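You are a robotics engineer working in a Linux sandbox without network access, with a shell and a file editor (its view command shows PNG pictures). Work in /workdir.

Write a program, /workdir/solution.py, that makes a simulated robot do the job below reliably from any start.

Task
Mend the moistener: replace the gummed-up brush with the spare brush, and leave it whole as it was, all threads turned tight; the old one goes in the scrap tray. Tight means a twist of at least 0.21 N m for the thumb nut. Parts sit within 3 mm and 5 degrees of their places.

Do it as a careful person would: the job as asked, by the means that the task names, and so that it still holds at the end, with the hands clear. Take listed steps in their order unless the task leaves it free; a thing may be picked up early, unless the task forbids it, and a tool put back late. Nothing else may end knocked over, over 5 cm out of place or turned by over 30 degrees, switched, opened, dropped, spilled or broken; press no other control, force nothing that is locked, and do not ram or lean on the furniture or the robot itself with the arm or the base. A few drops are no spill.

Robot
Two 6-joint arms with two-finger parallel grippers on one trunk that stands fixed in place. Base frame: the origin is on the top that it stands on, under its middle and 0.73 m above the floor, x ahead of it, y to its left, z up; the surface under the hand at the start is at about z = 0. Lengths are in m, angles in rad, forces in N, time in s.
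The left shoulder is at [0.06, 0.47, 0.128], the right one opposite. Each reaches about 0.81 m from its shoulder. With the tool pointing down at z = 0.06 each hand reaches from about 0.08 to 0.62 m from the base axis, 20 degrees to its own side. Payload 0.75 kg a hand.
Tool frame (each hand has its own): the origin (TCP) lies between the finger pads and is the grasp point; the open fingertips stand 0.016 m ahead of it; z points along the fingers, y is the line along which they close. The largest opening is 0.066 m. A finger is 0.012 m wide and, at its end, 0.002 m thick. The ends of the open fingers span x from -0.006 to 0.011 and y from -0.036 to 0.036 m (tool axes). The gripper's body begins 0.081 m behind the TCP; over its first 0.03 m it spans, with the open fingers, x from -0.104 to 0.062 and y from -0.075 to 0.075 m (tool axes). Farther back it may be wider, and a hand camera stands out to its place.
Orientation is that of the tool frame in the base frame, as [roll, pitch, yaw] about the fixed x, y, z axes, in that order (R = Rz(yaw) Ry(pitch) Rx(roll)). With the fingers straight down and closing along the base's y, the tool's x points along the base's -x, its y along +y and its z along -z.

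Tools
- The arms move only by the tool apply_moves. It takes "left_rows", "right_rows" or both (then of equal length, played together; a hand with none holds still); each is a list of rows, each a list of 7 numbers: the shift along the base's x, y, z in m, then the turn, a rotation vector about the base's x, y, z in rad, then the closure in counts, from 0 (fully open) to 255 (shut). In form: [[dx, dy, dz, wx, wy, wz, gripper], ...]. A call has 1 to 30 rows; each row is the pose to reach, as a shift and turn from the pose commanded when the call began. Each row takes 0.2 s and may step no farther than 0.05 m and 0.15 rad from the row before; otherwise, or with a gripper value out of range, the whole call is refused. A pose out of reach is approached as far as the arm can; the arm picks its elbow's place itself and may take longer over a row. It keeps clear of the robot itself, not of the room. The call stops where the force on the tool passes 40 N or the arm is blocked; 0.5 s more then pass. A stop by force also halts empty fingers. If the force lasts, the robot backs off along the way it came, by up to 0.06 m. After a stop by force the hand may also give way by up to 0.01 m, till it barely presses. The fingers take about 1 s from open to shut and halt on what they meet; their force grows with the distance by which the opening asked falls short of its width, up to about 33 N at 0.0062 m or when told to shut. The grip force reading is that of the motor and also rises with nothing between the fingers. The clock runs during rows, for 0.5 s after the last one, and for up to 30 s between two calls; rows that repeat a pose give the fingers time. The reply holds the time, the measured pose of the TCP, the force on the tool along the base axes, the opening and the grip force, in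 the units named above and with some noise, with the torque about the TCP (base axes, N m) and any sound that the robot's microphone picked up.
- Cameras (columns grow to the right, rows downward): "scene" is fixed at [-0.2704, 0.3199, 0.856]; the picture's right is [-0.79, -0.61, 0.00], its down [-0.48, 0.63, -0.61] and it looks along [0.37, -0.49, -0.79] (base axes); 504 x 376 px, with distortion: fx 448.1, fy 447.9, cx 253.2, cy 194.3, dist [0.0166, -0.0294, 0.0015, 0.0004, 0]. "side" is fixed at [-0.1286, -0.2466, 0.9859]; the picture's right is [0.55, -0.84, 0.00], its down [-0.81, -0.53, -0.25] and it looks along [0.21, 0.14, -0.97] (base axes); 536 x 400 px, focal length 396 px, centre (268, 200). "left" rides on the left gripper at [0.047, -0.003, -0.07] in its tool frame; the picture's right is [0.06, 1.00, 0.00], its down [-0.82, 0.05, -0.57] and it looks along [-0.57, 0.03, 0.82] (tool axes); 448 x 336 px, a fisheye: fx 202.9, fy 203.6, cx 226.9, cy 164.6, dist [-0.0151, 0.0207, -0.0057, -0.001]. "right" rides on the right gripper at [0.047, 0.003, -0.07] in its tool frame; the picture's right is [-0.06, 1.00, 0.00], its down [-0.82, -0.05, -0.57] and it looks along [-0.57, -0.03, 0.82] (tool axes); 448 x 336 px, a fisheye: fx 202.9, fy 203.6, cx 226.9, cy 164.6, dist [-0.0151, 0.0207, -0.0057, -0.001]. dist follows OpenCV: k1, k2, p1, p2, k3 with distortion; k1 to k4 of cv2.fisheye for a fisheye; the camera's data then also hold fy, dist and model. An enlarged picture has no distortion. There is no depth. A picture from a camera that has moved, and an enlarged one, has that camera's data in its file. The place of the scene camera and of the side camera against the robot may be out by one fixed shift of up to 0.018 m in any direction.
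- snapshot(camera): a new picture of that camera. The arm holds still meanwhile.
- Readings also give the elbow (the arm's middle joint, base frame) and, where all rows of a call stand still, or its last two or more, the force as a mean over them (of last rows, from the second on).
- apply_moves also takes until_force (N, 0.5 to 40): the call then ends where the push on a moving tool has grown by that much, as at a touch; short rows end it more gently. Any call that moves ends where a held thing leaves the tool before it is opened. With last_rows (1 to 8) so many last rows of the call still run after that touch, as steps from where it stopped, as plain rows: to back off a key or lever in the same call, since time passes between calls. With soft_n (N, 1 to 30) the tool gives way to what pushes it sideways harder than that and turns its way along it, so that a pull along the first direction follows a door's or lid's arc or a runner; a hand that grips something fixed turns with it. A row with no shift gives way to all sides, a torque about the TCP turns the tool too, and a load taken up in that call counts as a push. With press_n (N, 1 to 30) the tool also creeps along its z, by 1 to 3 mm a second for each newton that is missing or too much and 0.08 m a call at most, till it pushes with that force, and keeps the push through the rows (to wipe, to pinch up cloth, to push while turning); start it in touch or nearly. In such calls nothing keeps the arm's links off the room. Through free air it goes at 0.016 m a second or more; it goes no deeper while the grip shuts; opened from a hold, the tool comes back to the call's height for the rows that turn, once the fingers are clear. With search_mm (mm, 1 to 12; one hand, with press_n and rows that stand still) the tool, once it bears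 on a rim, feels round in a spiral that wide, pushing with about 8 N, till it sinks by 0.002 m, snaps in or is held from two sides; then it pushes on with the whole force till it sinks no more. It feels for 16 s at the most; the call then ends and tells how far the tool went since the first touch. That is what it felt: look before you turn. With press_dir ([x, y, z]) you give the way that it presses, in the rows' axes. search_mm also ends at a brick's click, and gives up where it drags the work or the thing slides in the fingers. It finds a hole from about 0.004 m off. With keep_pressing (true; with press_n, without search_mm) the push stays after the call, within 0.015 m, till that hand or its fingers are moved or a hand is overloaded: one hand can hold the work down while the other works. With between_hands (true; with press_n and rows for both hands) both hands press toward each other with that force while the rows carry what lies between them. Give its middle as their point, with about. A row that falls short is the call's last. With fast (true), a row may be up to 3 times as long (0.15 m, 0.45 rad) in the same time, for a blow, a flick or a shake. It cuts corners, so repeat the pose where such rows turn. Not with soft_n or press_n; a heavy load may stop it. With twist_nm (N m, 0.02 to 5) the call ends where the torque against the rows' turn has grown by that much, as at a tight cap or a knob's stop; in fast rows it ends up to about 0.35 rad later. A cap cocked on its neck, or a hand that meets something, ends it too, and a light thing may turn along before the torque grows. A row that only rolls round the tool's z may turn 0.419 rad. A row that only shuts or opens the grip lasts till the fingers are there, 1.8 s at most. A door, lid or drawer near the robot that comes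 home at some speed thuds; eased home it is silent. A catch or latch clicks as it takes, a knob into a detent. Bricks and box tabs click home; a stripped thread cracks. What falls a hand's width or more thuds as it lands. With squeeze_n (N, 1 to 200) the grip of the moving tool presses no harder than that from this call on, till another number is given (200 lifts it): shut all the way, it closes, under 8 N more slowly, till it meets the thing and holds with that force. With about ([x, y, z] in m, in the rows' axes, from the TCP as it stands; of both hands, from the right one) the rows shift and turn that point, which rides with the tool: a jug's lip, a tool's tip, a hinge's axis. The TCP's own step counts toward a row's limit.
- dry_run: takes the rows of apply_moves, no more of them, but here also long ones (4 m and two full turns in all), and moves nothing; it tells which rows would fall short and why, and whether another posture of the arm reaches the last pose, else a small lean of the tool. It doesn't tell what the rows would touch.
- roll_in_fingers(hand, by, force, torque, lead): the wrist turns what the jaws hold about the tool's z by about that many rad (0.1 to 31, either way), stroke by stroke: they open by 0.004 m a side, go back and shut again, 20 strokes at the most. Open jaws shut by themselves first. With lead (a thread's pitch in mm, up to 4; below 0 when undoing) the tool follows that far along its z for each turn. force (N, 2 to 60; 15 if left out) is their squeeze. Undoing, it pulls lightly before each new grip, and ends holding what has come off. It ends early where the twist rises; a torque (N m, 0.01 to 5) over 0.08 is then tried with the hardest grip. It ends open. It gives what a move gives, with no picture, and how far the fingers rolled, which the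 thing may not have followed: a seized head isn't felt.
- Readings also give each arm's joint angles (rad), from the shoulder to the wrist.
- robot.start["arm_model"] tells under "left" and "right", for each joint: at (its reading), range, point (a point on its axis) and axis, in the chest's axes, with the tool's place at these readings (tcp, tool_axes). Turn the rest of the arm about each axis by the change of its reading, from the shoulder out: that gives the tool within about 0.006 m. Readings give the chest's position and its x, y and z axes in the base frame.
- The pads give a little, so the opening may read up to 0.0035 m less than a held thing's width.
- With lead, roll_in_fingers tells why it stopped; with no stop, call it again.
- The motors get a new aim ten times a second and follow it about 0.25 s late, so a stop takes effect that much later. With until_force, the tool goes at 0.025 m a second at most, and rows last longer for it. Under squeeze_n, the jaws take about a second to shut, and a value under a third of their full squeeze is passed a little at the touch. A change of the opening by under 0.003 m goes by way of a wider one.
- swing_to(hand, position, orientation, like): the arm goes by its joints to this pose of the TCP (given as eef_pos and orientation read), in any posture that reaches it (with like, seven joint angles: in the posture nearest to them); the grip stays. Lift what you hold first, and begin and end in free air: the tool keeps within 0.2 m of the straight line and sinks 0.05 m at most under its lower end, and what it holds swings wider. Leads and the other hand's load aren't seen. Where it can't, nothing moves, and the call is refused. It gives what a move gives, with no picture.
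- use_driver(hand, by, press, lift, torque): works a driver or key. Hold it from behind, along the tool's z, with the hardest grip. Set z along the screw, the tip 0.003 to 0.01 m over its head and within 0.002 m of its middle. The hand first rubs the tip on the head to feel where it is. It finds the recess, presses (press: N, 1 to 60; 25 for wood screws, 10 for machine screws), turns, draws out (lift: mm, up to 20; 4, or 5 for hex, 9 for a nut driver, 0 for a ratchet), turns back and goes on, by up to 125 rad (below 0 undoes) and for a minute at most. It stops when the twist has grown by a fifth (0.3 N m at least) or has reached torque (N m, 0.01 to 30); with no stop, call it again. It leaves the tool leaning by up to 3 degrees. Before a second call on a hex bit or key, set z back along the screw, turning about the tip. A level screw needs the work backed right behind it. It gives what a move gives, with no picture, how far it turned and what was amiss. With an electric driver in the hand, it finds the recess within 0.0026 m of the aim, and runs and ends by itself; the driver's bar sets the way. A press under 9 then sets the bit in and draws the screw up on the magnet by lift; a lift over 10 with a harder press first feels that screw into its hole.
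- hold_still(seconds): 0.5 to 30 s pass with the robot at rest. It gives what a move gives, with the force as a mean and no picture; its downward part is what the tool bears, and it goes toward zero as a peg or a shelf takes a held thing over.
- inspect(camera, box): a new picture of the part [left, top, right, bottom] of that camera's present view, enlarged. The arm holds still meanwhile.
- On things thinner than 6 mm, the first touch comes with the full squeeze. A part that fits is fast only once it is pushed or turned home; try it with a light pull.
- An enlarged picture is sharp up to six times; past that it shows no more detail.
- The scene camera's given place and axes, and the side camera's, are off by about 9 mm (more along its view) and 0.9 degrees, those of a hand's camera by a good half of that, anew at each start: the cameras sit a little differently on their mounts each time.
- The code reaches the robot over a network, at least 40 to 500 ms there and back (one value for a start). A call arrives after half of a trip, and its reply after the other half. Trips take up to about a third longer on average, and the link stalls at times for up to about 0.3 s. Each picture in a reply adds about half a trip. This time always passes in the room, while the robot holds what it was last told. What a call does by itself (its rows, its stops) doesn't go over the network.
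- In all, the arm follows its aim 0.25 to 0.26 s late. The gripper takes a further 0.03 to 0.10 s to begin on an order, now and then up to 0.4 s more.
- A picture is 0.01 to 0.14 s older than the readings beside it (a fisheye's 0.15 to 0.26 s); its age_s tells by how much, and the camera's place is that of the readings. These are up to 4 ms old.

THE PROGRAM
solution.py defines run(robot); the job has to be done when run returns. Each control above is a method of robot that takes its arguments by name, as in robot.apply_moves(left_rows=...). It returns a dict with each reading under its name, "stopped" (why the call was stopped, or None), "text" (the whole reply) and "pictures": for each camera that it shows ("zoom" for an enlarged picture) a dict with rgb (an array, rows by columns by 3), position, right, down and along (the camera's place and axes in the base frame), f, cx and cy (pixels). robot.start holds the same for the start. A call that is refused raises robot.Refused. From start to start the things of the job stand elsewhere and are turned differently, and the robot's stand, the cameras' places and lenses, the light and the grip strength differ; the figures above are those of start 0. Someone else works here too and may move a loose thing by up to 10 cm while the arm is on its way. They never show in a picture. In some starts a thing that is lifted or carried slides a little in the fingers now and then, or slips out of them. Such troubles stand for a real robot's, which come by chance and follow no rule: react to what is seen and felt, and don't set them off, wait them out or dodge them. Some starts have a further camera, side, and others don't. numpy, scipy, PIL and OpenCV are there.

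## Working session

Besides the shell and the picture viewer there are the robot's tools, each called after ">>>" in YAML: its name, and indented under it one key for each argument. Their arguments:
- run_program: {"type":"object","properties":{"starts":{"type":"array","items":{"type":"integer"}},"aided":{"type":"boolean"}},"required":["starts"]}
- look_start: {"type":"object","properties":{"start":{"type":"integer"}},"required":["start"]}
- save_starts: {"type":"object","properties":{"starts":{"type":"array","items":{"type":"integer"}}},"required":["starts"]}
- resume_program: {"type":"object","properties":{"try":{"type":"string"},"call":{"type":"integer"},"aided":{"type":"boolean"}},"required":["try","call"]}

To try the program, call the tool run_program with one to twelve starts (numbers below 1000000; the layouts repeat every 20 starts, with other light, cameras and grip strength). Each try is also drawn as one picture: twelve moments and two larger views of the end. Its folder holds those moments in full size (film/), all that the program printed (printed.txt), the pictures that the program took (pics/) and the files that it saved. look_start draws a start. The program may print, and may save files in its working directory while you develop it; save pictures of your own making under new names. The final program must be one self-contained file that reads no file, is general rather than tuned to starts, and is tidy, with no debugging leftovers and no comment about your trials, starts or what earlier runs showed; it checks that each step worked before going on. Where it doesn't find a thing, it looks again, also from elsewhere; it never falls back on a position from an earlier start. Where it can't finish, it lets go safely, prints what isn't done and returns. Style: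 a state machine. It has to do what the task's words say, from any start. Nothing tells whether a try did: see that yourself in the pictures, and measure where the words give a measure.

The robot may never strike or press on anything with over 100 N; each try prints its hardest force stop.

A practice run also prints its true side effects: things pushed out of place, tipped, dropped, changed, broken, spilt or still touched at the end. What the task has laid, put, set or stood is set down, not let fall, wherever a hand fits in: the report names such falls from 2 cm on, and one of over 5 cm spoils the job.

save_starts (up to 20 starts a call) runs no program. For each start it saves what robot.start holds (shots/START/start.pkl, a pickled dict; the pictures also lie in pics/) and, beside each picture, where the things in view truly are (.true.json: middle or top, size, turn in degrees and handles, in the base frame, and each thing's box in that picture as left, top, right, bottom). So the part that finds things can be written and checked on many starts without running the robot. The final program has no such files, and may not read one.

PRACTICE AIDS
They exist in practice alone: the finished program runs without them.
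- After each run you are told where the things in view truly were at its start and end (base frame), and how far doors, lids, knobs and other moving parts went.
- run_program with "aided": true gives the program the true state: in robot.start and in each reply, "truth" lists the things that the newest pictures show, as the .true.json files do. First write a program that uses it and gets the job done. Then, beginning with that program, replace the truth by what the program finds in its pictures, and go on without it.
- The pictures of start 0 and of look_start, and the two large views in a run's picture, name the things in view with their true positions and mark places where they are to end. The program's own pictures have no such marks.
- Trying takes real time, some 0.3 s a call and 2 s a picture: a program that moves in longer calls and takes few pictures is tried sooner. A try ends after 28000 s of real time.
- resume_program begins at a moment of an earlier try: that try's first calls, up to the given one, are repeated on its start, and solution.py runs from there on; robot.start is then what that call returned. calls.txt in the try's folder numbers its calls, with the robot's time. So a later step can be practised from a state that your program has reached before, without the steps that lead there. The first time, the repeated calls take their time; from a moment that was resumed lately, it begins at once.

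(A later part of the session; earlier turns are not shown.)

```bash
cd /workdir && cat src/geom.py src/arm.py
```

```text
from collections import Counter, namedtuple

import cv2
import numpy as np
from scipy import ndimage
from scipy.spatial.transform import Rotation

# ---------------------------------------------------------------- geometry

def rot(vector):
    return cv2.Rodrigues(np.asarray(vector, float))[0]


def rotvec(matrix):
    return Rotation.from_matrix(matrix[:3, :3]).as_rotvec()


def frame(position=(0, 0, 0), rotation=None):
    T = np.eye(4)
    T[:3, 3] = position
    if rotation is not None:
        T[:3, :3] = rotation
    return T


def inv(T):
    return frame(-T[:3, :3].T @ T[:3, 3], T[:3, :3].T)


def apply(T, points):
    return np.asarray(points, float) @ T[:3, :3].T + T[:3, 3]


def apply_all(poses, points):
    """The points at each of many poses, shaped (points, poses, 3)."""
    return np.einsum('kij,nj->nki', poses[:, :3, :3], points) + poses[:, :3, 3]


def unit(v):
    v = np.asarray(v, float)
    return v / np.maximum(np.linalg.norm(v, axis=-1, keepdims=True), 1e-12)


def yawed(angle):
    return rot([0, 0, angle])


def pointing_down(yaw):
    """Tool axes with the fingers down and the hand camera looking toward the heading yaw."""
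    return yawed(yaw) @ np.diag([-1.0, 1.0, -1.0])


def difference(A, B):
    """Shift and turn, in the common axes, that lead from pose B to pose A."""
    return np.r_[A[:3, 3] - B[:3, 3], rotvec(A[:3, :3] @ B[:3, :3].T)]


def moved(T, step):
    return frame(T[:3, 3] + step[:3], rot(step[3:]) @ T[:3, :3])


def raised(pose, height):
    return frame([0, 0, height]) @ pose


def backed(hand, distance):
    return hand @ frame([0, 0, -distance])


def tilt(pose):
    return np.arccos(np.clip(pose[2, 2], -1, 1))


def heading_of(pose):
    return np.arctan2(pose[1, 0], pose[0, 0])


class Chain:
    """Kinematics of one arm, from the robot's own description."""
    JOINTS = [0, 1, 3, 4, 5, 6]

    def __init__(self, model, chest):
        pick = lambda key: np.array(model[key], float)[self.JOINTS]
        self.at, self.range = pick('at'), pick('range')
        self.points = apply(chest, pick('point'))
        self.axes = unit(pick('axis') @ chest[:3, :3].T)
        axes = Rotation.from_matrix(np.array(model['tool_axes']).T).as_matrix()
        self.home = chest @ frame(model['tcp'], axes)

    def forward(self, q, jacobian=False):
        T, lines = np.eye(4), []
        for point, axis, angle in zip(self.points, self.axes, q - self.at):
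            lines.append((apply(T, point), T[:3, :3] @ axis))
            R = rot(axis * angle)
            T = T @ frame(point - R @ point, R)
        T = T @ self.home
        if not jacobian:
            return T
        return T, np.array([np.r_[np.cross(a, T[:3, 3] - p), a] for p, a in lines]).T

    def inverse(self, T, q):
        """Joint angles near q for the pose T, and whether they reach it."""
        q = np.array(q, float)
        for _ in range(60):
            now, J = self.forward(q, True)
            error = difference(T, now)
            if np.abs(error).max() < 1e-6:
                return q, True
            step = J.T @ np.linalg.solve(J @ J.T + 1e-6 * np.eye(6), error)
            step *= min(1.0, 0.3 / max(np.abs(step).max(), 1e-9))
            q = np.clip(q + step, self.range[:, 0], self.range[:, 1])
        return q, False

# ---------------------------------------------------------------- one arm

class Setback(Exception):
    """A step did not work and may be tried again."""


class Dropped(Exception):
    """What a hand held has left it."""


class Arm:
    """An arm that is steered by where its hand truly is: the readings plus joint offsets learnt from its camera."""
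    SAG = np.array([0.0, -0.014, -0.011, 0.0, -0.001, 0.0])        # command minus reading, friction aside
    PLAY = np.array([0.002, 0.019, 0.006, 0.002, 0.002, 0.002])    # how far a moving joint trails its command
    STICK = np.array([0.005, 0.030, 0.016, 0.007, 0.010, 0.008])   # the most that a resting joint does

    def __init__(self, robot, name):
        start = robot.start
        self.robot, self.name, self.side = robot, name, 1 if name == 'left' else -1
        self.chain = Chain(start['arm_model'][name], frame(start['chest position'], np.array(start['chest axes']).T))
        self.joints = self.chain.at.copy()
        self.offset = np.zeros(6)
        self.trail = np.zeros(6)
        self.command = self.joints + self.SAG
        self.closure = 0
        self.least_width = 0.0                                     # under this, the hand has lost its load
        self.read(start)
        self.mount = self.given_mount = inv(self.chain.forward(self.joints)) @ View(start['pictures'][name]).pose
        self.mount_merit = 0.0

    def read(self, reply):
        name = self.name
        turn = Rotation.from_euler('xyz', reply[name + '_orientation']).as_matrix()
        guess = np.array(reply[name + '_joint angles'])[Chain.JOINTS]
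        joints, found = self.chain.inverse(frame(reply[name + '_eef_pos'], turn), guess)
        self.joints = joints if found and np.abs(joints - guess).max() < 0.02 else guess
        self.width = reply[name + '_gripper_width']
        self.force = np.array(reply.get(name + '_mean force', reply[name + '_force']))

    @property
    def pose(self):
        return self.chain.forward(self.joints + self.offset)

    @property
    def camera(self):
        return self.pose @ self.mount

    def correct(self, camera):
        """Learn the joint offsets from the camera's true pose."""
        pose = camera @ inv(self.mount)
        for _ in range(4):
            now, J = self.chain.forward(self.joints + self.offset, True)
            J, error = J * np.array([1, 1, 1, 0.1, 0.1, 0.1])[:, None], difference(pose, now) * [1, 1, 1, 0.1, 0.1, 0.1]
            self.offset = self.offset + np.linalg.solve(J.T @ J + 2e-5 * np.eye(6), J.T @ error)

    def solve(self, pose, near=None):
        """Readings at which the hand truly has the pose, and whether it can be reached."""
        joints, found = self.chain.inverse(pose, (self.joints if near is None else near) + self.offset)
        return joints - self.offset, found

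    def posture(self, pose):
        """Readings at which the hand has the pose, with the wrist rolled either way; None if there are none."""
        for roll in (self.joints[5], 0.0, -2.0, 2.0):
            joints, found = self.solve(pose, np.r_[self.joints[:5], roll])
            if found:
                return joints
        return None

    def play(self, rows, push=False, sliding=None, **options):
        """Send rows and keep track of the commanded pose. With push, a joint that lags is taken to press on something."""
        reply = self.robot.apply_moves(**{self.name + '_rows': [[*map(float, row), self.closure] for row in rows]}, **options)
        joints, command, origin = self.joints, self.command, self.chain.forward(self.command)
        for row in rows:
            command = self.chain.inverse(moved(origin, np.asarray(row)), command)[0]
        self.read(reply)
        self.trail = self.trail + (command - self.command) - (self.joints - joints)
        self.command = command
        if sliding is not None:
            self.trail = np.where((self.joints - joints) * np.sign(sliding) > 0.0015, sliding, self.trail)
        if reply['stopped']:
            self.trail = np.zeros(6)
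            self.command = self.joints + self.SAG
        elif not push:
            self.trail = np.clip(self.trail, -self.PLAY, self.PLAY)
            self.command = self.joints + self.SAG + np.clip(command - self.joints - self.SAG, -self.STICK, self.STICK)
        if self.least_width and (self.width < self.least_width or 'left the tool' in (reply['stopped'] or '')):
            self.least_width = 0.0
            raise Dropped()
        return reply

    def follow(self, poses, **options):
        """Play one row for each pose, leading each joint by what its friction will take."""
        origin = self.chain.forward(self.command)
        rows, joints, trail = [], self.joints, self.trail
        for pose in poses:
            goal = self.solve(pose, joints)[0]
            trail = np.clip(trail + (goal - joints) * self.PLAY / 0.002, -self.PLAY, self.PLAY)
            joints = goal
            rows.append(difference(self.chain.forward(self.command + goal - self.joints + trail - self.trail), origin))
        return self.play(self.within_limits(rows), sliding=trail, **options)

    def roll(self, angle, rise=0.0, stride=0.4, **options):
        """Turn the wrist about the tool's own axis, counterclockwise seen from above, after a shift upward."""
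        axis = -self.chain.forward(self.command)[:3, 2]
        count = int(np.ceil(abs(angle) / stride))
        rows = [np.r_[0, 0, rise, axis * angle * k / count] for k in range(0 if rise else 1, count + 1)]
        return self.play(rows + rows[-1:], **options)

    @staticmethod
    def within_limits(rows):
        limited, last = [], np.zeros(6)
        for row in rows:
            step = row - last
            parts = int(np.ceil(max(np.linalg.norm(step[:3]) / 0.045, np.linalg.norm(step[3:]) / 0.14, 1e-9)))
            limited += [last + step * (k + 1) / parts for k in range(parts)]
            last = row
        return limited

    def line(self, goal, stride=0.025, **options):
        """Go straight to a pose, by stride metres a row."""
        start = self.pose
        step = difference(goal, start)
        count = int(np.ceil(max(np.linalg.norm(step[:3]) / stride, np.linalg.norm(step[3:]) / 0.11, 1e-9)))
        return self.trace([moved(start, step * (k + 1) / count) for k in range(count)], **options)

    def route(self, goal, bow, stride=0.03):
        """Poses along the way to a goal, bowed aside by a share of its length, with the wrist turning as its joints allow."""
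        start, joints = self.pose, self.posture(goal)
        if joints is None:
            raise Setback(f'a place is out of reach of the {self.name} hand')
        shift, turn = goal[:3, 3] - start[:3, 3], joints - self.joints
        length, aside = np.linalg.norm(shift) * np.hypot(1, np.pi * bow), bow * np.cross([0, 0, 1], shift)
        count = int(np.ceil(max(length / stride, np.abs(turn).sum() / 0.2, np.abs(turn).max() / 0.11, 1e-9)))
        return [frame(start[:3, 3] + share * shift + np.sin(np.pi * share) * aside,
                      self.chain.forward(self.joints + self.offset + share * turn)[:3, :3]) for share in np.arange(count + 1) / count]

    def trace(self, poses, **options):
        for first in range(0, len(poses), 14):
            reply = self.follow(poses[first:first + 14], **options)
            if reply['stopped']:
                break
        return reply

    def miss(self, goal, point=PAD):
        """How far a point of the hand is from its goal, sideways and in height, and how far the hand is turned."""
        error = apply(goal, point) - apply(self.pose, point)
        return np.linalg.norm(error[:2]), abs(error[2]), np.linalg.norm(difference(goal, self.pose)[3:])

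    def settle(self, goal, within=(0.0006, 0.0015, 0.01), point=PAD, tries=8):
        for _ in range(tries):
            if (np.array(self.miss(goal, point)) < within).all():
                return True
            self.line(goal, 0.012)
        return bool((np.array(self.miss(goal, point)) < within).all())

    def feel(self, goal, way=(0, 0, -1), step=0.004):
        """Go on to a goal along a way, step by step, until something resists; returns the distance left."""
        way = np.asarray(way, float)
        distance = lambda: (apply(goal, PAD) - apply(self.pose, PAD)) @ way
        left = aim = distance()
        push = 0.0
        while left > 0.001 and left - aim < 0.011:
            pace = step if push < 11 else 0.4 * step
            aim = max(min(aim, left) - pace, 0.0) if aim > 0 else aim - min(left, pace)
            stopped = self.follow([frame(-aim * way) @ goal], push=True)['stopped']
            before, left, push = left, distance(), -self.force @ way
            trace('feel', left * 1000, aim * 1000, (apply(self.pose, PAD) - apply(goal, PAD) + left * way) * 1000, self.force, stopped or '')  # DEV
            if stopped or push > 16 or (push > 10 and before - left < 0.3 * pace):
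                self.follow([self.pose], push=True)
                break
        return left

    def grip(self, width, **options):
        self.closure = int(np.clip(round(255 * (1 - width / OPENING)), 0, 255))
        self.play([np.zeros(6)], push=True, **options)
        return self.width

    def snapshot(self):
        return View(self.robot.snapshot(camera=self.name)['pictures'][self.name], self.camera)

    def zoom(self, whole, points, widest=0.8):
        """An enlarged part of the whole picture, round points given in the camera's axes."""
        points = np.asarray(points)
        flat = np.clip(points[:, :2] / np.maximum(points[:, 2:], 1e-3), -widest, widest)
        low, high = flat.min(0), flat.max(0)
        half = np.maximum(0.58 * (high - low), 0.1)
        ends = np.c_[[(low + high) / 2 - half, (low + high) / 2 + half], [1, 1]]
        box = np.clip(whole.project(ends), 0, [whole.width - 1, whole.height - 1]).round().astype(int)
        return View(self.robot.inspect(camera=self.name, box=box.ravel().tolist())['pictures']['zoom'], self.camera, whole)

    def fingers(self):
        return finger_pair(self.width, FINGER_MASK, 'hidden'), inv(self.mount)

    def calibrate(self):
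        """Find where the camera sits on its mount, from the open fingertips; returns how clearly they showed, 0 to 1."""
        given, whole = inv(self.given_mount), self.snapshot()
        views = [whole, self.zoom(whole, apply(given, [[x, y, TIP] for x in (-0.02, 0.02) for y in (-0.055, 0.055)]))]
        fits = [refine([whole], FINGERTIPS, pose, [], [0.008] * 3 + [0.004] * 3, (8, 5, 3), given)
                for depth in np.linspace(-0.036, 0.036, 13) for pose in seek(whole, FINGERTIPS, frame([0, 0, depth]) @ given, 0.02, [0.0], 1, PAD)]
        best = max(fits, key=lambda fit: fit[1] + Outline(whole, FINGERTIPS, fit[0]).backlit(fit[0]))[0]
        pose, agreement = refine(views, FINGERTIPS, best, [], [0.008] * 3 + [0.003] * 3, (4, 3, 2), given)
        merit = (agreement + Outline(whole, FINGERTIPS, pose).backlit(pose)) / 2
        trace('calibrate', self.name, agreement, difference(pose, given) * 1000, merit)  # DEV
        if merit > self.mount_merit:
            self.mount, self.mount_merit = inv(pose), merit
        return merit
```

```bash
cd /workdir && cat src/vision.py src/fit.py src/find.py
```

```text
# ---------------------------------------------------------------- cameras

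TO_TINT = np.array([[1 / 3, 1.0, -0.5], [1 / 3, 0.0, 1.0], [1 / 3, -1.0, -0.5]])    # log RGB to brightness, warmth, greenness


class View:
    """One picture with its lens. pose is the camera's place in the base frame, as reported unless it is known better;
    an enlarged picture takes the bench's colour from the whole picture."""

    def __init__(self, picture, pose=None, whole=None):
        self.rgb = np.asarray(picture['rgb'])
        self.height, self.width = self.rgb.shape[:2]
        axes = np.array([picture['right'], picture['down'], picture['along']], float).T
        self.pose = frame(picture['position'], Rotation.from_matrix(axes).as_matrix()) if pose is None else pose
        self.focal = np.array([picture['f'], picture.get('fy', picture['f'])], float)
        self.centre = np.array([picture['cx'], picture['cy']], float)
        self.fisheye = picture.get('model') == 'fisheye'
        self.dist = np.array(picture.get('dist', [0.0] * 5), float)
        self.log = np.log(self.rgb.astype(np.float32) + 16.0)
        self.bench = self.bench_colour() if whole is None else whole.bench

    def grid(self, step):
        return np.stack(np.meshgrid(np.arange(0, self.width, step), np.arange(0, self.height, step)), -1).astype(float)

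    def bench_colour(self):
        pixels = self.grid(6)
        slope = self.rays(pixels) @ self.pose[2, :3]
        colours = self.log[::6, ::6][self.shows(pixels) & (slope < np.median(slope))]
        light = colours.mean(1)
        return np.median(colours[light >= np.percentile(light, 45)], 0)

    def blurred(self, sigma):
        return cv2.GaussianBlur(self.log, (0, 0), sigma)

    def tints(self):
        return (self.blurred(0.7) - self.bench) @ TO_TINT

    def project(self, points):
        """Pixels of points given in the camera's axes."""
        x, y, z = np.moveaxis(np.asarray(points, float), -1, 0)
        k = self.dist
        if self.fisheye:
            radius = np.maximum(np.hypot(x, y), 1e-12)
            a = np.arctan2(radius, z)
            scale = a * (1 + k[0] * a ** 2 + k[1] * a ** 4 + k[2] * a ** 6 + k[3] * a ** 8) / radius
            u, v = x * scale, y * scale
        else:
            z = np.maximum(z, 1e-4)
            x, y = x / z, y / z
            r2 = np.minimum(x * x + y * y, 1.5)
            scale = 1 + k[0] * r2 + k[1] * r2 ** 2 + k[4] * r2 ** 3
            u = x * scale + 2 * k[2] * x * y + k[3] * (r2 + 2 * x * x)
            v = y * scale + k[2] * (r2 + 2 * y * y) + 2 * k[3] * x * y
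        return np.stack([u, v], -1) * self.focal + self.centre

    def rays(self, pixels):
        """Unit rays, in the camera's axes, through pixels."""
        pixels = np.asarray(pixels, float)
        plain = (pixels - self.centre) / self.focal
        for _ in range(6):
            angle = np.maximum(np.linalg.norm(plain, axis=-1, keepdims=True), 1e-9)
            if self.fisheye:
                rays = np.concatenate([plain / angle * np.sin(angle), np.cos(angle)], -1)
            else:
                rays = unit(np.concatenate([plain, np.ones_like(angle)], -1))
            plain = plain + (pixels - self.project(rays)) / self.focal
        return rays

    def shows(self, pixels, margin=2.0):
        inside = (pixels > margin).all(-1) & (pixels < np.array([self.width, self.height]) - 1 - margin).all(-1)
        if self.fisheye:
            inside &= np.linalg.norm((pixels - self.centre) / self.focal, axis=-1) < 1.08
        return inside

    def sample(self, image, pixels):
        pixels = np.asarray(pixels, np.float32)
        return cv2.remap(image, pixels[..., 0], pixels[..., 1], cv2.INTER_LINEAR, borderMode=cv2.BORDER_REPLICATE)

# ---------------------------------------------------------------- fitting solid models to edges

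# Each material against the bench, in log units: brightness, warmth, greenness, and how far the brightness strays.
MATERIALS = {
    'bench': (0.0, 0.0, 0.0, 0.25), 'blue': (-1.05, -0.7, -0.13, 0.35), 'steel': (0.05, -0.02, 0.0, 1.0),
    'ferrule': (-0.4, 0.0, 0.0, 0.6), 'yellow': (-0.35, 1.35, 0.46, 0.4), 'red': (-0.68, 1.15, -0.43, 0.3),
    'brass': (-0.9, 1.0, 0.33, 0.4), 'cream': (-0.2, 0.28, 0.065, 0.5), 'gum': (-1.1, 0.56, -0.025, 0.4),
    'black': (-1.2, -0.07, -0.02, 0.3), 'white': (0.08, 0.0, 0.0, 0.5), 'bore': (-1.4, 1.0, -0.4, 0.4),
    'sheen': (-0.62, -0.06, -0.02, 0.4), 'hidden': (-2.0, 0.0, 0.0, 0.1)}
MATERIAL = {name: index for index, name in enumerate(MATERIALS)}
TINTS, STRAY = np.array(list(MATERIALS.values()))[:, :3], np.array(list(MATERIALS.values()))[:, 3]
TONES = TINTS @ np.linalg.inv(TO_TINT)
MODEL_ERROR = 0.00015
GOOD_FIT = 0.45                                              # the least share of an outline that a picture must bear out


class Solid:
    """A convex solid between two outlines with equally many corners; trust weighs its edges."""

    def __init__(self, lower, upper, material, trust=1.0):
        count = len(lower)
        self.corners = np.vstack([lower, upper])
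        self.material, self.trust = MATERIAL[material], trust
        ring, after = np.arange(count), (np.arange(count) + 1) % count
        self.edges = np.vstack([np.c_[ring, after], np.c_[ring, after] + count, np.c_[ring, ring + count]])
        faces = [ring, ring + count] + [[a, b, b + count, a + count] for a, b in zip(ring, after)]
        planes = []
        for face in faces:
            points = self.corners[face]
            middle = points.mean(0)
            normal = unit(np.cross(points - middle, np.roll(points, -1, 0) - middle).sum(0))
            normal *= np.sign(normal @ (middle - self.corners.mean(0)))
            planes.append(np.r_[normal, (self.corners @ normal).max()])
        self.planes = np.array(planes)
        self.middle = self.corners.mean(0)
        self.radius = np.linalg.norm(self.corners - self.middle, axis=1).max()

    def depth(self, origin, rays):
        """Distance along each ray to the solid (inf where it misses), and how squarely the ray meets it."""
        result, square = np.full(len(rays), np.inf), np.ones(len(rays))
        offset = self.middle - origin
        near = np.flatnonzero(offset @ offset - (rays @ offset) ** 2 < self.radius ** 2)
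        if len(near):
            rate = rays[near] @ self.planes[:, :3].T
            rate[np.abs(rate) < 1e-12] = 1e-12
            reach = (self.planes[:, 3] - self.planes[:, :3] @ origin) / rate
            face = np.arange(len(near)), np.where(rate < 0, reach, -np.inf).argmax(1)
            leave = np.where(rate > 0, reach, np.inf).min(1)
            result[near] = np.where((reach[face] < leave) & (reach[face] > 0), reach[face], np.inf)
            square[near] = -rate[face]
        return result, square


def prism(outline, bottom, top, material, trust=1.0, at=(0, 0)):
    outline = np.asarray(outline, float) + at
    level = np.ones((len(outline), 1))
    return Solid(np.hstack([outline, level * bottom]), np.hstack([outline, level * top]), material, trust)


def oblong(half_x, half_y, radius=0.0):
    if not radius:
        return np.array([[half_x, half_y], [-half_x, half_y], [-half_x, -half_y], [half_x, -half_y]])
    arcs = []
    for quarter, centre in enumerate(oblong(half_x - radius, half_y - radius)):
        angles = (quarter + np.linspace(0, 1, 4)) * np.pi / 2
        arcs.append(centre + radius * np.c_[np.cos(angles), np.sin(angles)])
    return np.vstack(arcs)


def disc(radius, corners=16):
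    angles = np.arange(corners) * 2 * np.pi / corners
    return radius * np.c_[np.cos(angles), np.sin(angles)]


def corners(solids):
    return np.vstack([solid.corners for solid in solids])


def cast(scene, rays):
    """Depth and material of what each ray meets first; scene lists (solids, pose in the camera)."""
    depth, material, square = np.full(len(rays), np.inf), np.zeros(len(rays), int), np.ones(len(rays))
    for solids, pose in scene:
        origin, local = inv(pose)[:3, 3], rays @ pose[:3, :3]
        for solid in solids:
            reach, angle = solid.depth(origin, local)
            nearer = reach < depth
            depth[nearer], material[nearer], square[nearer] = reach[nearer], solid.material, angle[nearer]
    material[(material == MATERIAL['black']) & (square < 0.2)] = MATERIAL['sheen']
    return depth, material


class Outline:
    """The points of a body's edges that a view should show, with the colour step expected at each."""

    def __init__(self, view, solids, pose, others=(), spacing=5.0):
        self.view = view
        first = np.vstack([s.corners[s.edges[:, 0]] for s in solids])
        second = np.vstack([s.corners[s.edges[:, 1]] for s in solids])
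        trust = np.concatenate([np.full(len(s.edges), s.trust) for s in solids])
        ends = [np.clip(view.project(apply(pose, p)), -300, 800) for p in (first, second)]
        length = np.linalg.norm(ends[0] - ends[1], axis=1)
        counts = np.where((trust > 0) & (length > 1.5), np.clip(length / spacing, 1, 80), 0).astype(int)
        edge = np.repeat(np.arange(len(counts)), counts)
        share = (np.arange(len(edge)) - np.repeat(np.cumsum(counts) - counts, counts) + 0.5) / counts[edge]
        self.edge, self.weight = edge, trust[edge]
        self.along = unit(second - first)[edge]
        self.points = first[edge] + (second - first)[edge] * share[:, None]
        self.step = np.zeros((len(edge), 3))
        self.stray = np.zeros(len(edge))
        seen = apply(pose, self.points)
        self.flaw = MODEL_ERROR / self.weight * view.focal[0] / np.linalg.norm(seen, axis=1)
        self.keep(view.shows(view.project(seen), 3) & (seen[:, 2] > 0.01))
        if not len(self.points):
            return
        self.grain = max(1.0, np.median(self.flaw))
        pixels, normals = self.place(pose)
        scene = [(solids, pose)] + list(others)
        seen = apply(pose, self.points)
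        distance = np.linalg.norm(seen, axis=1)
        rays = np.vstack([unit(seen), view.rays(pixels + 0.7 * normals), view.rays(pixels - 0.7 * normals)])
        depth, material = (a.reshape(3, -1) for a in cast(scene, rays))
        self.step = TONES[material[1]] - TONES[material[2]]
        self.stray = np.hypot(STRAY[material[1]], STRAY[material[2]])
        self.keep((depth[0] > distance - 0.0006) & (material[1] != material[2])
                  & (material[1:] != MATERIAL['hidden']).all(0))

    def keep(self, which):
        for name in ('edge', 'weight', 'flaw', 'along', 'points', 'step', 'stray'):
            setattr(self, name, getattr(self, name)[which])

    def place(self, pose):
        pixels = self.view.project(apply(pose, self.points))
        tangent = unit(self.view.project(apply(pose, self.points + 1e-4 * self.along)) - pixels)
        return pixels, np.c_[-tangent[:, 1], tangent[:, 0]]

    def likeness(self, steps):
        """How well colour steps, shaped (points, places, 3), match the expected ones: 0 to 1."""
        light, want_light = steps.mean(-1), self.step.mean(-1)[:, None]
        want_hue = self.step - want_light
        hue_size = np.linalg.norm(want_hue, axis=1)[:, None]
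        hue = np.einsum('npc,nc->np', steps, unit(want_hue))
        sure = np.clip(np.abs(want_light) / (1.3 * self.stray[:, None] + 1e-6), 0, 1)
        light = sure * light * np.sign(want_light) + (1 - sure) * np.abs(light)
        hue_share = np.clip(hue_size / 0.7, 0, 1)
        strength = np.maximum((1 - 0.6 * hue_share) * light + 1.3 * hue_share * hue, 0)
        return strength / (strength + 0.25)

    def match(self, pose, reach):
        """Best edge within reach, in grains, of each point: its pixel, the normal there and its strength."""
        pixels, normals = self.place(pose)
        offsets = np.arange(-int(2 * reach) - 4, int(2 * reach) + 5) * 0.5 * self.grain
        spots = pixels[:, None] + offsets[None, :, None] * normals[:, None]
        sideways = np.c_[normals[:, 1], -normals[:, 0]][:, None]
        colours = sum(self.view.sample(self.view.log, spots + k * sideways) for k in (-1.2, 0, 1.2)) / 3
        likeness = self.likeness((colours[:, 4:-2] + colours[:, 5:-1] + colours[:, 6:]
                                  - colours[:, 2:-4] - colours[:, 1:-5] - colours[:, :-6]) / 3)
        before, here, after, offsets = likeness[:, :-2], likeness[:, 1:-1], likeness[:, 2:], offsets[4:-4]
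        merit = np.where((here >= before) & (here > after), here, 0) * np.exp(-0.5 * (offsets / (reach * self.grain)) ** 2)
        best = np.arange(len(merit)), merit.argmax(1)
        a, b, c = before[best], here[best], after[best]
        shift = offsets[best[1]] + 0.5 * self.grain * np.clip(0.5 * (a - c) / np.minimum(a - 2 * b + c, -1e-9), -0.5, 0.5)
        return pixels + shift[:, None] * normals, normals, np.where(merit[best] > 0, b, 0)

    def fitness(self, poses, gap):
        """A rough score for each of many nearby poses, from colour steps taken gap pixels to each side."""
        soft = self.view.blurred(gap / 2.5)
        normals = self.place(poses[len(poses) // 2])[1][:, None]
        pixels = self.view.project(apply_all(poses, self.points))
        steps = self.view.sample(soft, pixels + gap * normals) - self.view.sample(soft, pixels - gap * normals)
        return self.weight @ (self.likeness(steps) * self.view.shows(pixels)) / self.weight.sum()

    def information(self, strength):
        """Weight of each matched point; those of one edge share the model's flaw there."""
        clear = np.clip(strength / 0.5, 0, 1) ** 2
        return clear / (1 / self.weight + np.bincount(self.edge, clear)[self.edge] * self.flaw ** 2)

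    def agreement(self, pose):
        """Share of the outline that has a fitting edge right on it."""
        if len(self.points) < 8:
            return 0.0
        found, normals, strength = self.match(pose, 2.5)
        miss = ((found - self.place(pose)[0]) * normals).sum(1) / np.hypot(1.0, np.minimum(self.flaw, 1.5 * self.grain))
        return float(np.average(np.clip(strength / 0.35, 0, 1) * np.exp(-0.5 * miss ** 2), weights=self.weight))

    def backlit(self, pose):
        """Share of a dark body's outline that has the light bench right outside it."""
        if len(self.points) < 8:
            return 0.0
        pixels, normals = self.place(pose)
        outside = pixels + 2.5 * np.sign(self.step.mean(1))[:, None] * normals
        return np.mean(self.view.sample(self.view.log, outside[:, None]).mean(-1) > self.view.bench.mean() - 0.6)


def nudged(pose, step, pivot):
    """The pose after a shift and a turn about pivot, all given in the body's own axes."""
    turn = rot(step[3:])
    return pose @ frame(step[:3] + pivot - turn @ pivot, turn)


def refine(views, solids, start, scene, doubt, reaches=(6, 4, 2.5, 2), prior=None, pivot=(0, 0, 0)):
    """Pose of a body, in a camera that took all the views, that lays its outline on the pictures' edges.

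    scene lists what else is in sight; doubt is the spread of the prior along the body's axes.
    Returns the pose and the share of the outline that agrees with the pictures."""
    pivot, doubt = np.asarray(pivot, float), np.asarray(doubt, float)
    prior = start if prior is None else prior
    offset = inv(prior) @ start
    step = np.r_[apply(offset, pivot) - pivot, rotvec(offset)]
    pose = start
    for reach in reaches:
        outlines = [Outline(view, solids, pose, scene) for view in views]
        outlines = [outline for outline in outlines if len(outline.points) >= 8]
        if not outlines:
            return pose, 0.0
        for _ in range(2):
            matches = [outline.match(pose, reach) for outline in outlines]
            base = np.concatenate([o.information(m[2]) for o, m in zip(outlines, matches)])
            grain = np.concatenate([np.full(len(o.points), o.grain) for o in outlines])

            def misses(trial):
                place = nudged(prior, trial, pivot)
                return np.concatenate([((o.view.project(apply(place, o.points)) - m[0]) * m[1]).sum(1)
                                       for o, m in zip(outlines, matches)])
            now = misses(step)
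            J = np.array([(misses(step + 1e-5 * e) - now) / 1e-5 for e in np.eye(6)]).T
            change = np.zeros(6)
            for scale in (0.6, 0.4, 0.3, 0.25):
                weight = base / (1 + ((now + J @ change) / (scale * reach * grain)) ** 2) ** 2
                change = -np.linalg.solve((J.T * weight) @ J + np.diag(doubt ** -2),
                                          (J.T * weight) @ now + step / doubt ** 2)
            step = step + change
            pose = nudged(prior, step, pivot)
    return pose, float(np.average([o.agreement(pose) for o in outlines], weights=[o.weight.sum() for o in outlines]))


def seek(view, solids, start, span, turns, count=3, pivot=(0, 0, 0)):
    """The likeliest poses of a body that may be shifted by span across the view and turned about its z."""
    pivot = np.asarray(pivot, float)
    centre = apply(start, pivot)
    distance = np.linalg.norm(centre)
    across = unit(np.cross(centre, [0.0, 1.0, 0.0]))
    upward = unit(np.cross(centre, across))
    scale = np.linalg.norm(view.project(centre + 1e-3 * across) - view.project(centre)) / 1e-3
    pitch = max(2.5 / scale, span / 16)
    gap = 0.8 * pitch * scale
    line = np.arange(-span, span + pitch / 2, pitch)
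    swings = np.array([frame(rotation=rot((a * across + b * upward) / distance)) for a in line for b in line])
    found = []
    for turn in turns:
        pose = nudged(start, np.array([0, 0, 0, 0, 0, turn]), pivot)
        outline = Outline(view, solids, pose, [], spacing=max(4.0, 2 * gap))
        if len(outline.points) >= 8:
            outline.keep(np.arange(len(outline.points)) % (1 + len(outline.points) // 250) == 0)
            grid = outline.fitness(swings @ pose, gap).reshape(len(line), len(line))
            found += [(grid.flat[k], swings[k] @ pose) for k in np.flatnonzero(grid == ndimage.maximum_filter(grid, 5))]
    return [pose for _, pose in sorted(found, key=lambda item: -item[0])[:count]]

# ---------------------------------------------------------------- finding a body anywhere and in any pose

class Evidence:
    """For each pixel of a view, how much better each material explains it than the things known to be in sight."""

    def __init__(self, view, scene):
        self.view = view
        spread = np.c_[STRAY + 0.15, 0.06 + 0.24 * np.abs(TINTS[:, 1]), 0.03 + 0.22 * np.abs(TINTS[:, 2])]
        misfit = (((view.tints()[:, :, None] - TINTS) / spread).astype(np.float32) ** 2).sum(-1)
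        self.fits = np.exp(-0.125 * misfit ** 2 / (1 + 0.1 * misfit))
        pixels, size = view.grid(3), (view.width, view.height)
        depth, material = (a.reshape(pixels.shape[:2]) for a in cast(scene, view.rays(pixels.reshape(-1, 2))))
        enlarged = lambda image: cv2.resize(image.astype(np.float32), size, interpolation=cv2.INTER_NEAREST)
        self.depth = enlarged(np.minimum(ndimage.maximum_filter(depth, 3), 9.0))
        self.open = (enlarged(material != MATERIAL['hidden']) > 0) & view.shows(view.grid(1), 0)
        self.known = enlarged(ndimage.maximum_filter(material > 0, 5)) > 0
        blur = 3 + 2 * int(view.focal[0] / 200)
        explained = np.max([enlarged(ndimage.maximum_filter(material == k, blur)) * self.fits[..., k] for k in np.unique(material)], 0)
        self.gain = (self.fits - np.maximum(explained, 0.3)[..., None]) * self.open[..., None]

    def patches(self, material):
        """Middle and area, in pixels, of each unexplained patch of a material."""
        mask = (self.gain[..., MATERIAL[material]] > 0.2).astype(np.uint8)
        _, _, stats, middles = cv2.connectedComponentsWithStats(cv2.morphologyEx(mask, cv2.MORPH_CLOSE, np.ones((3, 3), np.uint8)))
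        return [(middle, area) for middle, area in zip(middles[1:], stats[1:, cv2.CC_STAT_AREA]) if area >= 6]

    def read(self, table, skin, poses):
        """A table's value under each point of a skin at each pose, and the pixels that the point covers (0 if unseen)."""
        points, materials, patch = skin
        seen = apply_all(poses, points)
        distance, pixels = np.linalg.norm(seen, axis=-1), self.view.project(seen)
        u, v = np.moveaxis(np.clip(pixels.round(), 0, [self.view.width - 1, self.view.height - 1]).astype(int), -1, 0)
        visible = self.view.shows(pixels, 0) & self.open[v, u] & (distance < self.depth[v, u] + 0.012)
        return table[v, u, materials[:, None]], visible * patch * (self.view.focal[0] / distance) ** 2

    def score(self, skin, poses):
        gain, cover = self.read(self.gain, skin, poses)
        return (gain * cover).sum(0)

    def colouring(self, skin, pose):
        """How well the worst of a body's main materials shows where it should: 0 to 1."""
        fits, cover = (a[:, 0] for a in self.read(self.fits, skin, pose[None]))
        parts = [skin[1] == k for k in np.unique(skin[1]) if cover[skin[1] == k].sum() > 0.04 * cover.sum()]
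        return min((np.average(fits[part], weights=cover[part]) for part in parts), default=0.0)


def skin_of(solids, pose, count=32):
    """Evenly spread points of a body's side that faces the camera, their materials, and the area that each stands for."""
    seen = apply(pose, corners(solids))
    along = unit(seen.mean(0))
    across = unit(np.cross(along, [0.0, 1.0, 0.0]))
    axes = np.array([across, np.cross(along, across)])
    flat = seen @ axes.T / (seen @ along)[:, None]
    low, size = flat.min(0), np.ptp(flat, axis=0)
    share = (np.stack(np.meshgrid(np.arange(count), np.arange(count)), -1).reshape(-1, 2) + 0.5) / count
    rays = unit(along + (low + share * size) @ axes)
    depth, material = cast([(solids, pose)], rays)
    hit = np.isfinite(depth)
    return apply(inv(pose), rays[hit] * depth[hit, None]), material[hit], size.prod() * (seen.mean(0) @ along / count) ** 2


def anneal(evidence, solids, pose, pivot, scene, looseness):
    """Shake a rough pose, ever more gently, toward the one that suits the colours and edges best."""
    random = np.random.default_rng(0)
    for scale in (1.0, 0.7, 0.5, 0.35, 0.25):
        centre = apply(pose, pivot)
        distance, skin = np.linalg.norm(centre), skin_of(solids, pose, 24)
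        shifts = scale * (0.003 * random.normal(size=(161, 3)) + 0.04 * random.normal(size=(161, 1)) * centre)
        turns = scale * looseness * random.normal(size=(161, 3))
        shifts[80] = turns[80] = 0.0
        poses = np.array([frame(shift) @ nudged(pose, np.r_[0, 0, 0, turn], pivot) for shift, turn in zip(shifts, turns)])
        score = evidence.score(skin, poses)
        score /= max(score.max(), 0.1 * len(skin[0]) * skin[2] * (evidence.view.focal[0] / distance) ** 2)
        gap = max(1.5, scale * 0.005 * evidence.view.focal[0] / distance)
        outline = Outline(evidence.view, solids, pose, scene, spacing=max(5.0, 2 * gap))
        if len(outline.points) >= 8:
            score += 2 * outline.fitness(poses, gap)
        pose = poses[score.argmax()]
    return pose


def hunt(view, solids, mark, turns, levels, looseness, scene, allowed):
    """Poses in the base frame, each with its merit and the best first, at which a view seems to show a body.

    The body has a patch of the material mark, about one of the turns, and its lowest point near one of the levels."""
    evidence, origin, to_camera = Evidence(view, scene), view.pose[:3, 3], inv(view.pose)
    marked = corners([solid for solid in solids if solid.material == MATERIAL[mark]])
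    pivot, sides, looseness = marked.mean(0), np.sort(np.ptp(marked, axis=0)), np.array([looseness, looseness, 0.12])
    found = []
    for middle, area in sorted(evidence.patches(mark), key=lambda patch: -patch[1]):
        ray = view.pose[:3, :3] @ view.rays(middle)
        reach = lambda height: origin + ray * (height - origin[2]) / min(ray[2], -0.05)
        place = reach(np.median(levels) + pivot[2])
        share = area * (np.linalg.norm(place - origin) / view.focal[0]) ** 2 / (sides[1] * sides[2])
        if not allowed(place) or not 0.08 < share < 4.0 or len(found) >= 12:
            continue
        rough = []
        for turn in turns:
            skin = skin_of(solids, to_camera @ frame(place - turn @ pivot, turn))
            shown = skin[0][skin[1] == MATERIAL[mark]]
            if len(shown) >= 3:
                spot, low = turn @ shown.mean(0), (corners(solids) @ turn[2]).min()
                poses = np.array([to_camera @ frame(reach(level - low + spot[2]) - spot, turn) for level in levels])
                score = evidence.score(skin, poses)
                rough.append((score.max(), poses[score.argmax()]))
        starts = []
        for _, pose in sorted(rough, key=lambda item: -item[0]):
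            if len(starts) < 2 + len(levels) and all(np.linalg.norm(difference(pose, other)[3:]) > 0.4 for other in starts):
                starts.append(pose)
        for pose in starts:
            pose = anneal(evidence, solids, pose, pivot, scene, looseness)
            pose, agreement = refine([view], solids, pose, scene, [0.01] * 3 + list(looseness), (5, 4, 3, 2), pivot=pivot)
            found.append((view.pose @ pose, agreement * min(1.0, evidence.colouring(skin_of(solids, pose), pose) / 0.55)))
    return sorted(found, key=lambda item: -item[1])
```

```bash
cd /workdir && cat src/devlog.py src/inject.py src/drops1.py cpv.py; for s in 1 10 8 6; do echo == $s; cat runs/020_start$s/printed.txt | cut -c1-200 | head -40; done
```

```text
import pickle, time, os
np.set_printoptions(precision=4, suppress=True, linewidth=220)
DEV = dict(f=None, t0=time.time(), robot=None)
INJECT = {}
class Logged:
    def __init__(s, robot):
        s._r = robot; s.start = robot.start; s.Refused = robot.Refused; s.n = 0
        s._f = open('log.pkl', 'wb'); s.note('start', {}, robot.start); s.truth = {}
    def note(s, name, k, r):
        r = dict(r)
        if s.n and r.get('pictures'):
            r['pictures'] = {c: {a: b for a, b in p.items() if a != 'rgb'} for c, p in r['pictures'].items()}
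        pickle.dump((name, k, r), s._f); s._f.flush()
    def __getattr__(s, name):
        def call(**k):
            r = getattr(s._r, name)(**k); s.n += 1; s.note(name, k, r)
            if name == 'snapshot': s.truth = {t['name']: t for t in r.get('truth') or []}
            return r
        return call
def fmt(x):
    if isinstance(x, np.ndarray): return str(x.round(1 if np.abs(x).max() > 1 else 3))
    if isinstance(x, float): return '%.3g' % x
    return str(x)
def trace(*a):
    if DEV['f'] is None: DEV['f'] = open('trace.txt', 'w')
    print(DEV['robot'].n if DEV['robot'] else '', ' '.join(fmt(x) for x in a), file=DEV['f'], flush=True)
def record(job, arm, things, views, solids, prior, pose, scene, doubt, span, agreement):
    t = job.robot.truth.get(things[0].name)
    if t and span == -1: trace('     truth', t.get('centre'), t.get('yaw'), t.get('tilt'))
    pack = lambda solids: [(s.corners.astype(np.float32), s.material, s.trust) for s in solids]
    with open('meas.pkl', 'ab') as f:
        pickle.dump(dict(n=job.robot.n, state=DEV.get('state'), arm=arm.name, camera=arm.camera, things=[t.name for t in things], held=things[0].host is arm, nviews=len(views),
                         solids=pack(solids), prior=prior, pose=pose, scene=[(pack(s), p) for s, p in scene], doubt=doubt, span=span, agreement=agreement), f)
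def freeze(x, memo):
    if isinstance(x, Logged): return ('@robot',)
    if isinstance(x, Hold): return ('@hold', list(x))
    if isinstance(x, Counter): return ('@counter', [(freeze(k, memo), v) for k, v in x.items()])
    if type(x).__name__ in globals() and hasattr(x, '__dict__') and isinstance(globals()[type(x).__name__], type) and type(x).__module__ == Logged.__module__:
        if id(x) in memo: return ('@ref', id(x))
        memo.add(id(x))
        return ('@obj', type(x).__name__, id(x), {k: freeze(v, memo) for k, v in x.__dict__.items() if k not in ('log', 'sights', 'holds', 'fly', 'trace')})
    if isinstance(x, dict): return {k: freeze(v, memo) for k, v in x.items() if k != 'pictures'}
    if isinstance(x, list): return [freeze(v, memo) for v in x]
    if isinstance(x, tuple): return ('@tuple', [freeze(v, memo) for v in x])
    return x
def thaw(x, robot, memo):
    if isinstance(x, tuple):
        if x[0] == '@robot': return robot
        if x[0] == '@hold': return Hold(*x[1])
        if x[0] == '@counter': return Counter({thaw(k, robot, memo): v for k, v in x[1]})
        if x[0] == '@ref': return memo[x[1]]
        if x[0] == '@tuple': return tuple(thaw(v, robot, memo) for v in x[1])
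        o = memo[x[2]] = object.__new__(globals()[x[1]])
        o.__dict__.update({k: thaw(v, robot, memo) for k, v in x[3].items()}); return o
    if isinstance(x, dict): return {k: thaw(v, robot, memo) for k, v in x.items()}
    if isinstance(x, list): return [thaw(v, robot, memo) for v in x]
    return x
def checkpoint(job, state):
    if state == 'plan': return
    DEV['state'] = state
    name = state + ('_' + job.subject.name.split()[-1 if job.subject.name[:2] not in ('sp', 'gu') else 0] if job.subject else '')
    pickle.dump((job.robot.n, state, freeze(job, set())), open('cp_%04d_%s.pkl' % (job.robot.n, name), 'wb'))
    trace('==', name, 'real %d' % (time.time() - DEV['t0']), 'cpu %d' % time.process_time())
def restore(path, robot):
    n, state, things = pickle.load(open(path, 'rb'))
    job, fresh = thaw(things, robot, {}), Bench()
    for a, b in zip(job.bench.things, fresh.things): a.holds, a.levels, a.rests = b.holds, b.levels, b.rests
    job.sights = [None]
    return n, state, job
def dev_run(robot):
    robot = DEV['robot'] = Logged(robot)
    if RESUME:
        robot.n, state, job = restore(RESUME, robot)
        robot.start = dict(robot.start, pictures={'scene': None, 'side': None})
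    else:
        job, state = Job(robot), 'survey'
    dev_hook(job)
    job.run(state)
    print('calls', robot.n, 'real %d' % (time.time() - DEV['t0']), {(k[0], k[1].name if k[1] else ''): v for k, v in job.visits.items() if v > 1})
def dev_hook(job): pass
RESUME = None

LAYOUTS = {0: [0.062, -0.277], 1: [0.299, -0.267], 2: [0.358, -0.159], 3: [0.296, -0.219], 4: [0.192, -0.26], 5: [0.203, -0.16], 6: [0.192, -0.208], 7: [0.17, -0.204], 8: [0.143, -0.182], 9: [0.057, -0.248], 10: [0.186, -0.348], 11: [0.414, -0.087], 12: [0.128, -0.17], 13: [0.328, -0.235], 14: [0.144, -0.13], 15: [0.105, -0.088], 16: [0.353, -0.229], 17: [0.308, -0.21], 18: [0.294, -0.211], 19: [0.288, -0.233]}
def dev_hook(job):
    spare = [t['centre'][:2] for t in job.robot.start['truth'] if t['name'] == 'spare brush'][0]
    layout = min(LAYOUTS, key=lambda s: np.linalg.norm(np.subtract(LAYOUTS[s], spare)))
    todo = list(DROPS.get(layout, ()))
    if NO_SIDE: job.robot.start = dict(job.robot.start, pictures={k: v for k, v in job.robot.start['pictures'].items() if k != 'side'})
    fly = job.fly
    def flying(arm, goal):
        thing = job.held()
        if not (todo and thing and thing.host is arm and thing is getattr(job.bench, todo[0][0]) and DEV['state'] == todo[0][1]):
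            return fly(arm, goal)
        what = todo.pop(0)
        def tracing(poses, **k):
            if sys._getframe(1).f_code.co_name != 'fly':
                return Arm.trace(arm, poses, **k)
            del arm.trace
            n = int(round(what[2] * len(poses)))
            if n: arm.trace(poses[:n], **k)
            print('INJECT', what, 'at call', job.robot.n, arm.pose[:3, 3].round(3)); trace('INJECT', what)
            wide = int(255 * (1 - (arm.width + 0.008) / OPENING))
            job.robot.apply_moves(**{arm.name + '_rows': [[0] * 6 + [wide]]})
            return arm.play([np.zeros(6)])
        arm.trace = tracing
        return fly(arm, goal)
    job.fly = flying
import sys
NO_SIDE = False
DROPS = {0: [('nut','park',0.0)], 1: [('nut','park',0.6)], 2: [('plate','park',0.0)], 3: [('plate','park',0.35)],
         4: [('old','scrap',0.0)], 5: [('old','scrap',0.5)], 6: [('spare','seat',0.0)], 7: [('spare','seat',0.6)],
         8: [('spare','seat',1.0)], 9: [('plate','seat',0.7)], 10: [('nut','seat',1.0)], 11: [('old','scrap',0.8)]}
from dev import *
load_src('geom','vision','fit','models','find','world','arm','job','devlog')
from dev import *
import dev
dev.trace=lambda *a:print(' '.join(fmt(x) for x in a))
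def cp(run,pat):
    f=sorted(glob.glob(f'{run}/cp_*{pat}*.pkl'))[0]
    class R: start=readlog(run)[0][2]
    n,state,job=restore(f,R); return job
def chart_img(job,S=5):
    b=job.bench; im=np.zeros(b.SHAPE+(3,),np.uint8)
    im[b.bare]=(60,110,60); h=b.height; im[h>0]=np.stack([120+h*500,h*300,h*0],-1)[h>0].clip(0,255)
    r=b.relief()-h; im[r>0]=(80,80,220)
    return cv2.resize(im[::-1,::-1],None,fx=S,fy=S,interpolation=cv2.INTER_NEAREST)
def px(b,p,S=5):
    c=(np.asarray(p)[:2]-b.ORIGIN)/b.CELL; return int((b.SHAPE[1]-.5-c[1])*S),int((b.SHAPE[0]-.5-c[0])*S)
def leaflet(run):
    for nm,k,r in readlog(run):
        for t in r.get('truth') or []:
            if t['name']=='leaflet': return t
if __name__=='__main__':
    ims=[]
    for run in sys.argv[1:]:
        job=cp(run,'seat_plate'); im=chart_img(job); t=leaflet(run); print(t)
        o=oblong(t['size'][0]/2,t['size'][1]/2)@yawed(np.radians(t['yaw']))[:2,:2].T+t['centre'][:2]
        cv2.polylines(im,[np.array([px(job.bench,p) for p in o])],True,(255,255,255))
        ims.append(im)
    save(tile(ims,2))
== 1
INJECT ('nut', 'park', 0.6) at call 129 [ 0.224 -0.129  0.095]
The thumb nut slipped from the fingers.
Setback in park: no hand can move the thumb nut from where it lies.
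Setback in park: no hand can move the thumb nut from where it lies.
Setback in park: no hand can move the thumb nut from where it lies.
Setback in park: no hand can move the thumb nut from where it lies.
Setback in park: no hand can move the thumb nut from where it lies.
Setback in park: no hand can move the thumb nut from where it lies.
Setback in park: no hand can move the thumb nut from where it lies.
Not done: the gummed-up brush is not in the scrap tray; the spare brush is not in the moistener; the thumb nut is not tight.
calls 145 real 472 {('park', 'thumb nut'): 9}
== 10
INJECT ('nut', 'seat', 1.0) at call 406 [ 0.193 -0.178  0.133]
The thumb nut slipped from the fingers.
Setback in park: no hand can move the thumb nut from where it lies.
Setback in park: no hand can move the thumb nut from where it lies.
Setback in park: no hand can move the thumb nut from where it lies.
Setback in park: no hand can move the thumb nut from where it lies.
Setback in park: no hand can move the thumb nut from where it lies.
Setback in park: no hand can move the thumb nut from where it lies.
Setback in park: no hand can move the thumb nut from where it lies.
Not done: the thumb nut is not tight.
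calls 417 real 1060 {('park', 'thumb nut'): 9}
== 8
INJECT ('spare', 'seat', 1.0) at call 250 [ 0.282 -0.056  0.143]
The spare brush slipped from the fingers.
Setback in park: no hand can move the spare brush from where it lies.
Setback in park: no hand can move the spare brush from where it lies.
Setback in park: no hand can move the spare brush from where it lies.
Setback in park: no hand can move the spare brush from where it lies.
Setback in park: no hand can move the spare brush from where it lies.
Setback in park: no hand can move the spare brush from where it lies.
Setback in park: no hand can move the spare brush from where it lies.
Setback in park: no hand can move the spare brush from where it lies.
Not done: the spare brush is not in the moistener; the keeper plate is not on; the thumb nut is not tight.
calls 262 real 679 {('park', 'spare brush'): 9}
== 6
INJECT ('spare', 'seat', 0.0) at call 244 [ 0.198 -0.208  0.093]
The spare brush slipped from the fingers.
Setback in seat: the keeper plate does not go in.
Setback in seat: the keeper plate does not go in.
Setback in seat: the keeper plate does not go in.
Setback in seat: the keeper plate does not go in.
Setback in seat: the keeper plate does not go in.
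Setback in seat: the keeper plate does not go in.
Setback in seat: the keeper plate is not where it was.
solution.py:597: RuntimeWarning: invalid value encountered in divide
  score /= max(score.max(), 0.1 * len(skin[0]) * skin[2] * (evidence.view.focal[0] / distance) ** 2)
Setback in seat: the keeper plate does not go in.
Not done: the keeper plate is not on; the thumb nut is not tight.
calls 1908 real 3407 {('park', 'keeper plate'): 8, ('seat', 'spare brush'): 2, ('seat', 'keeper plate'): 9}
```

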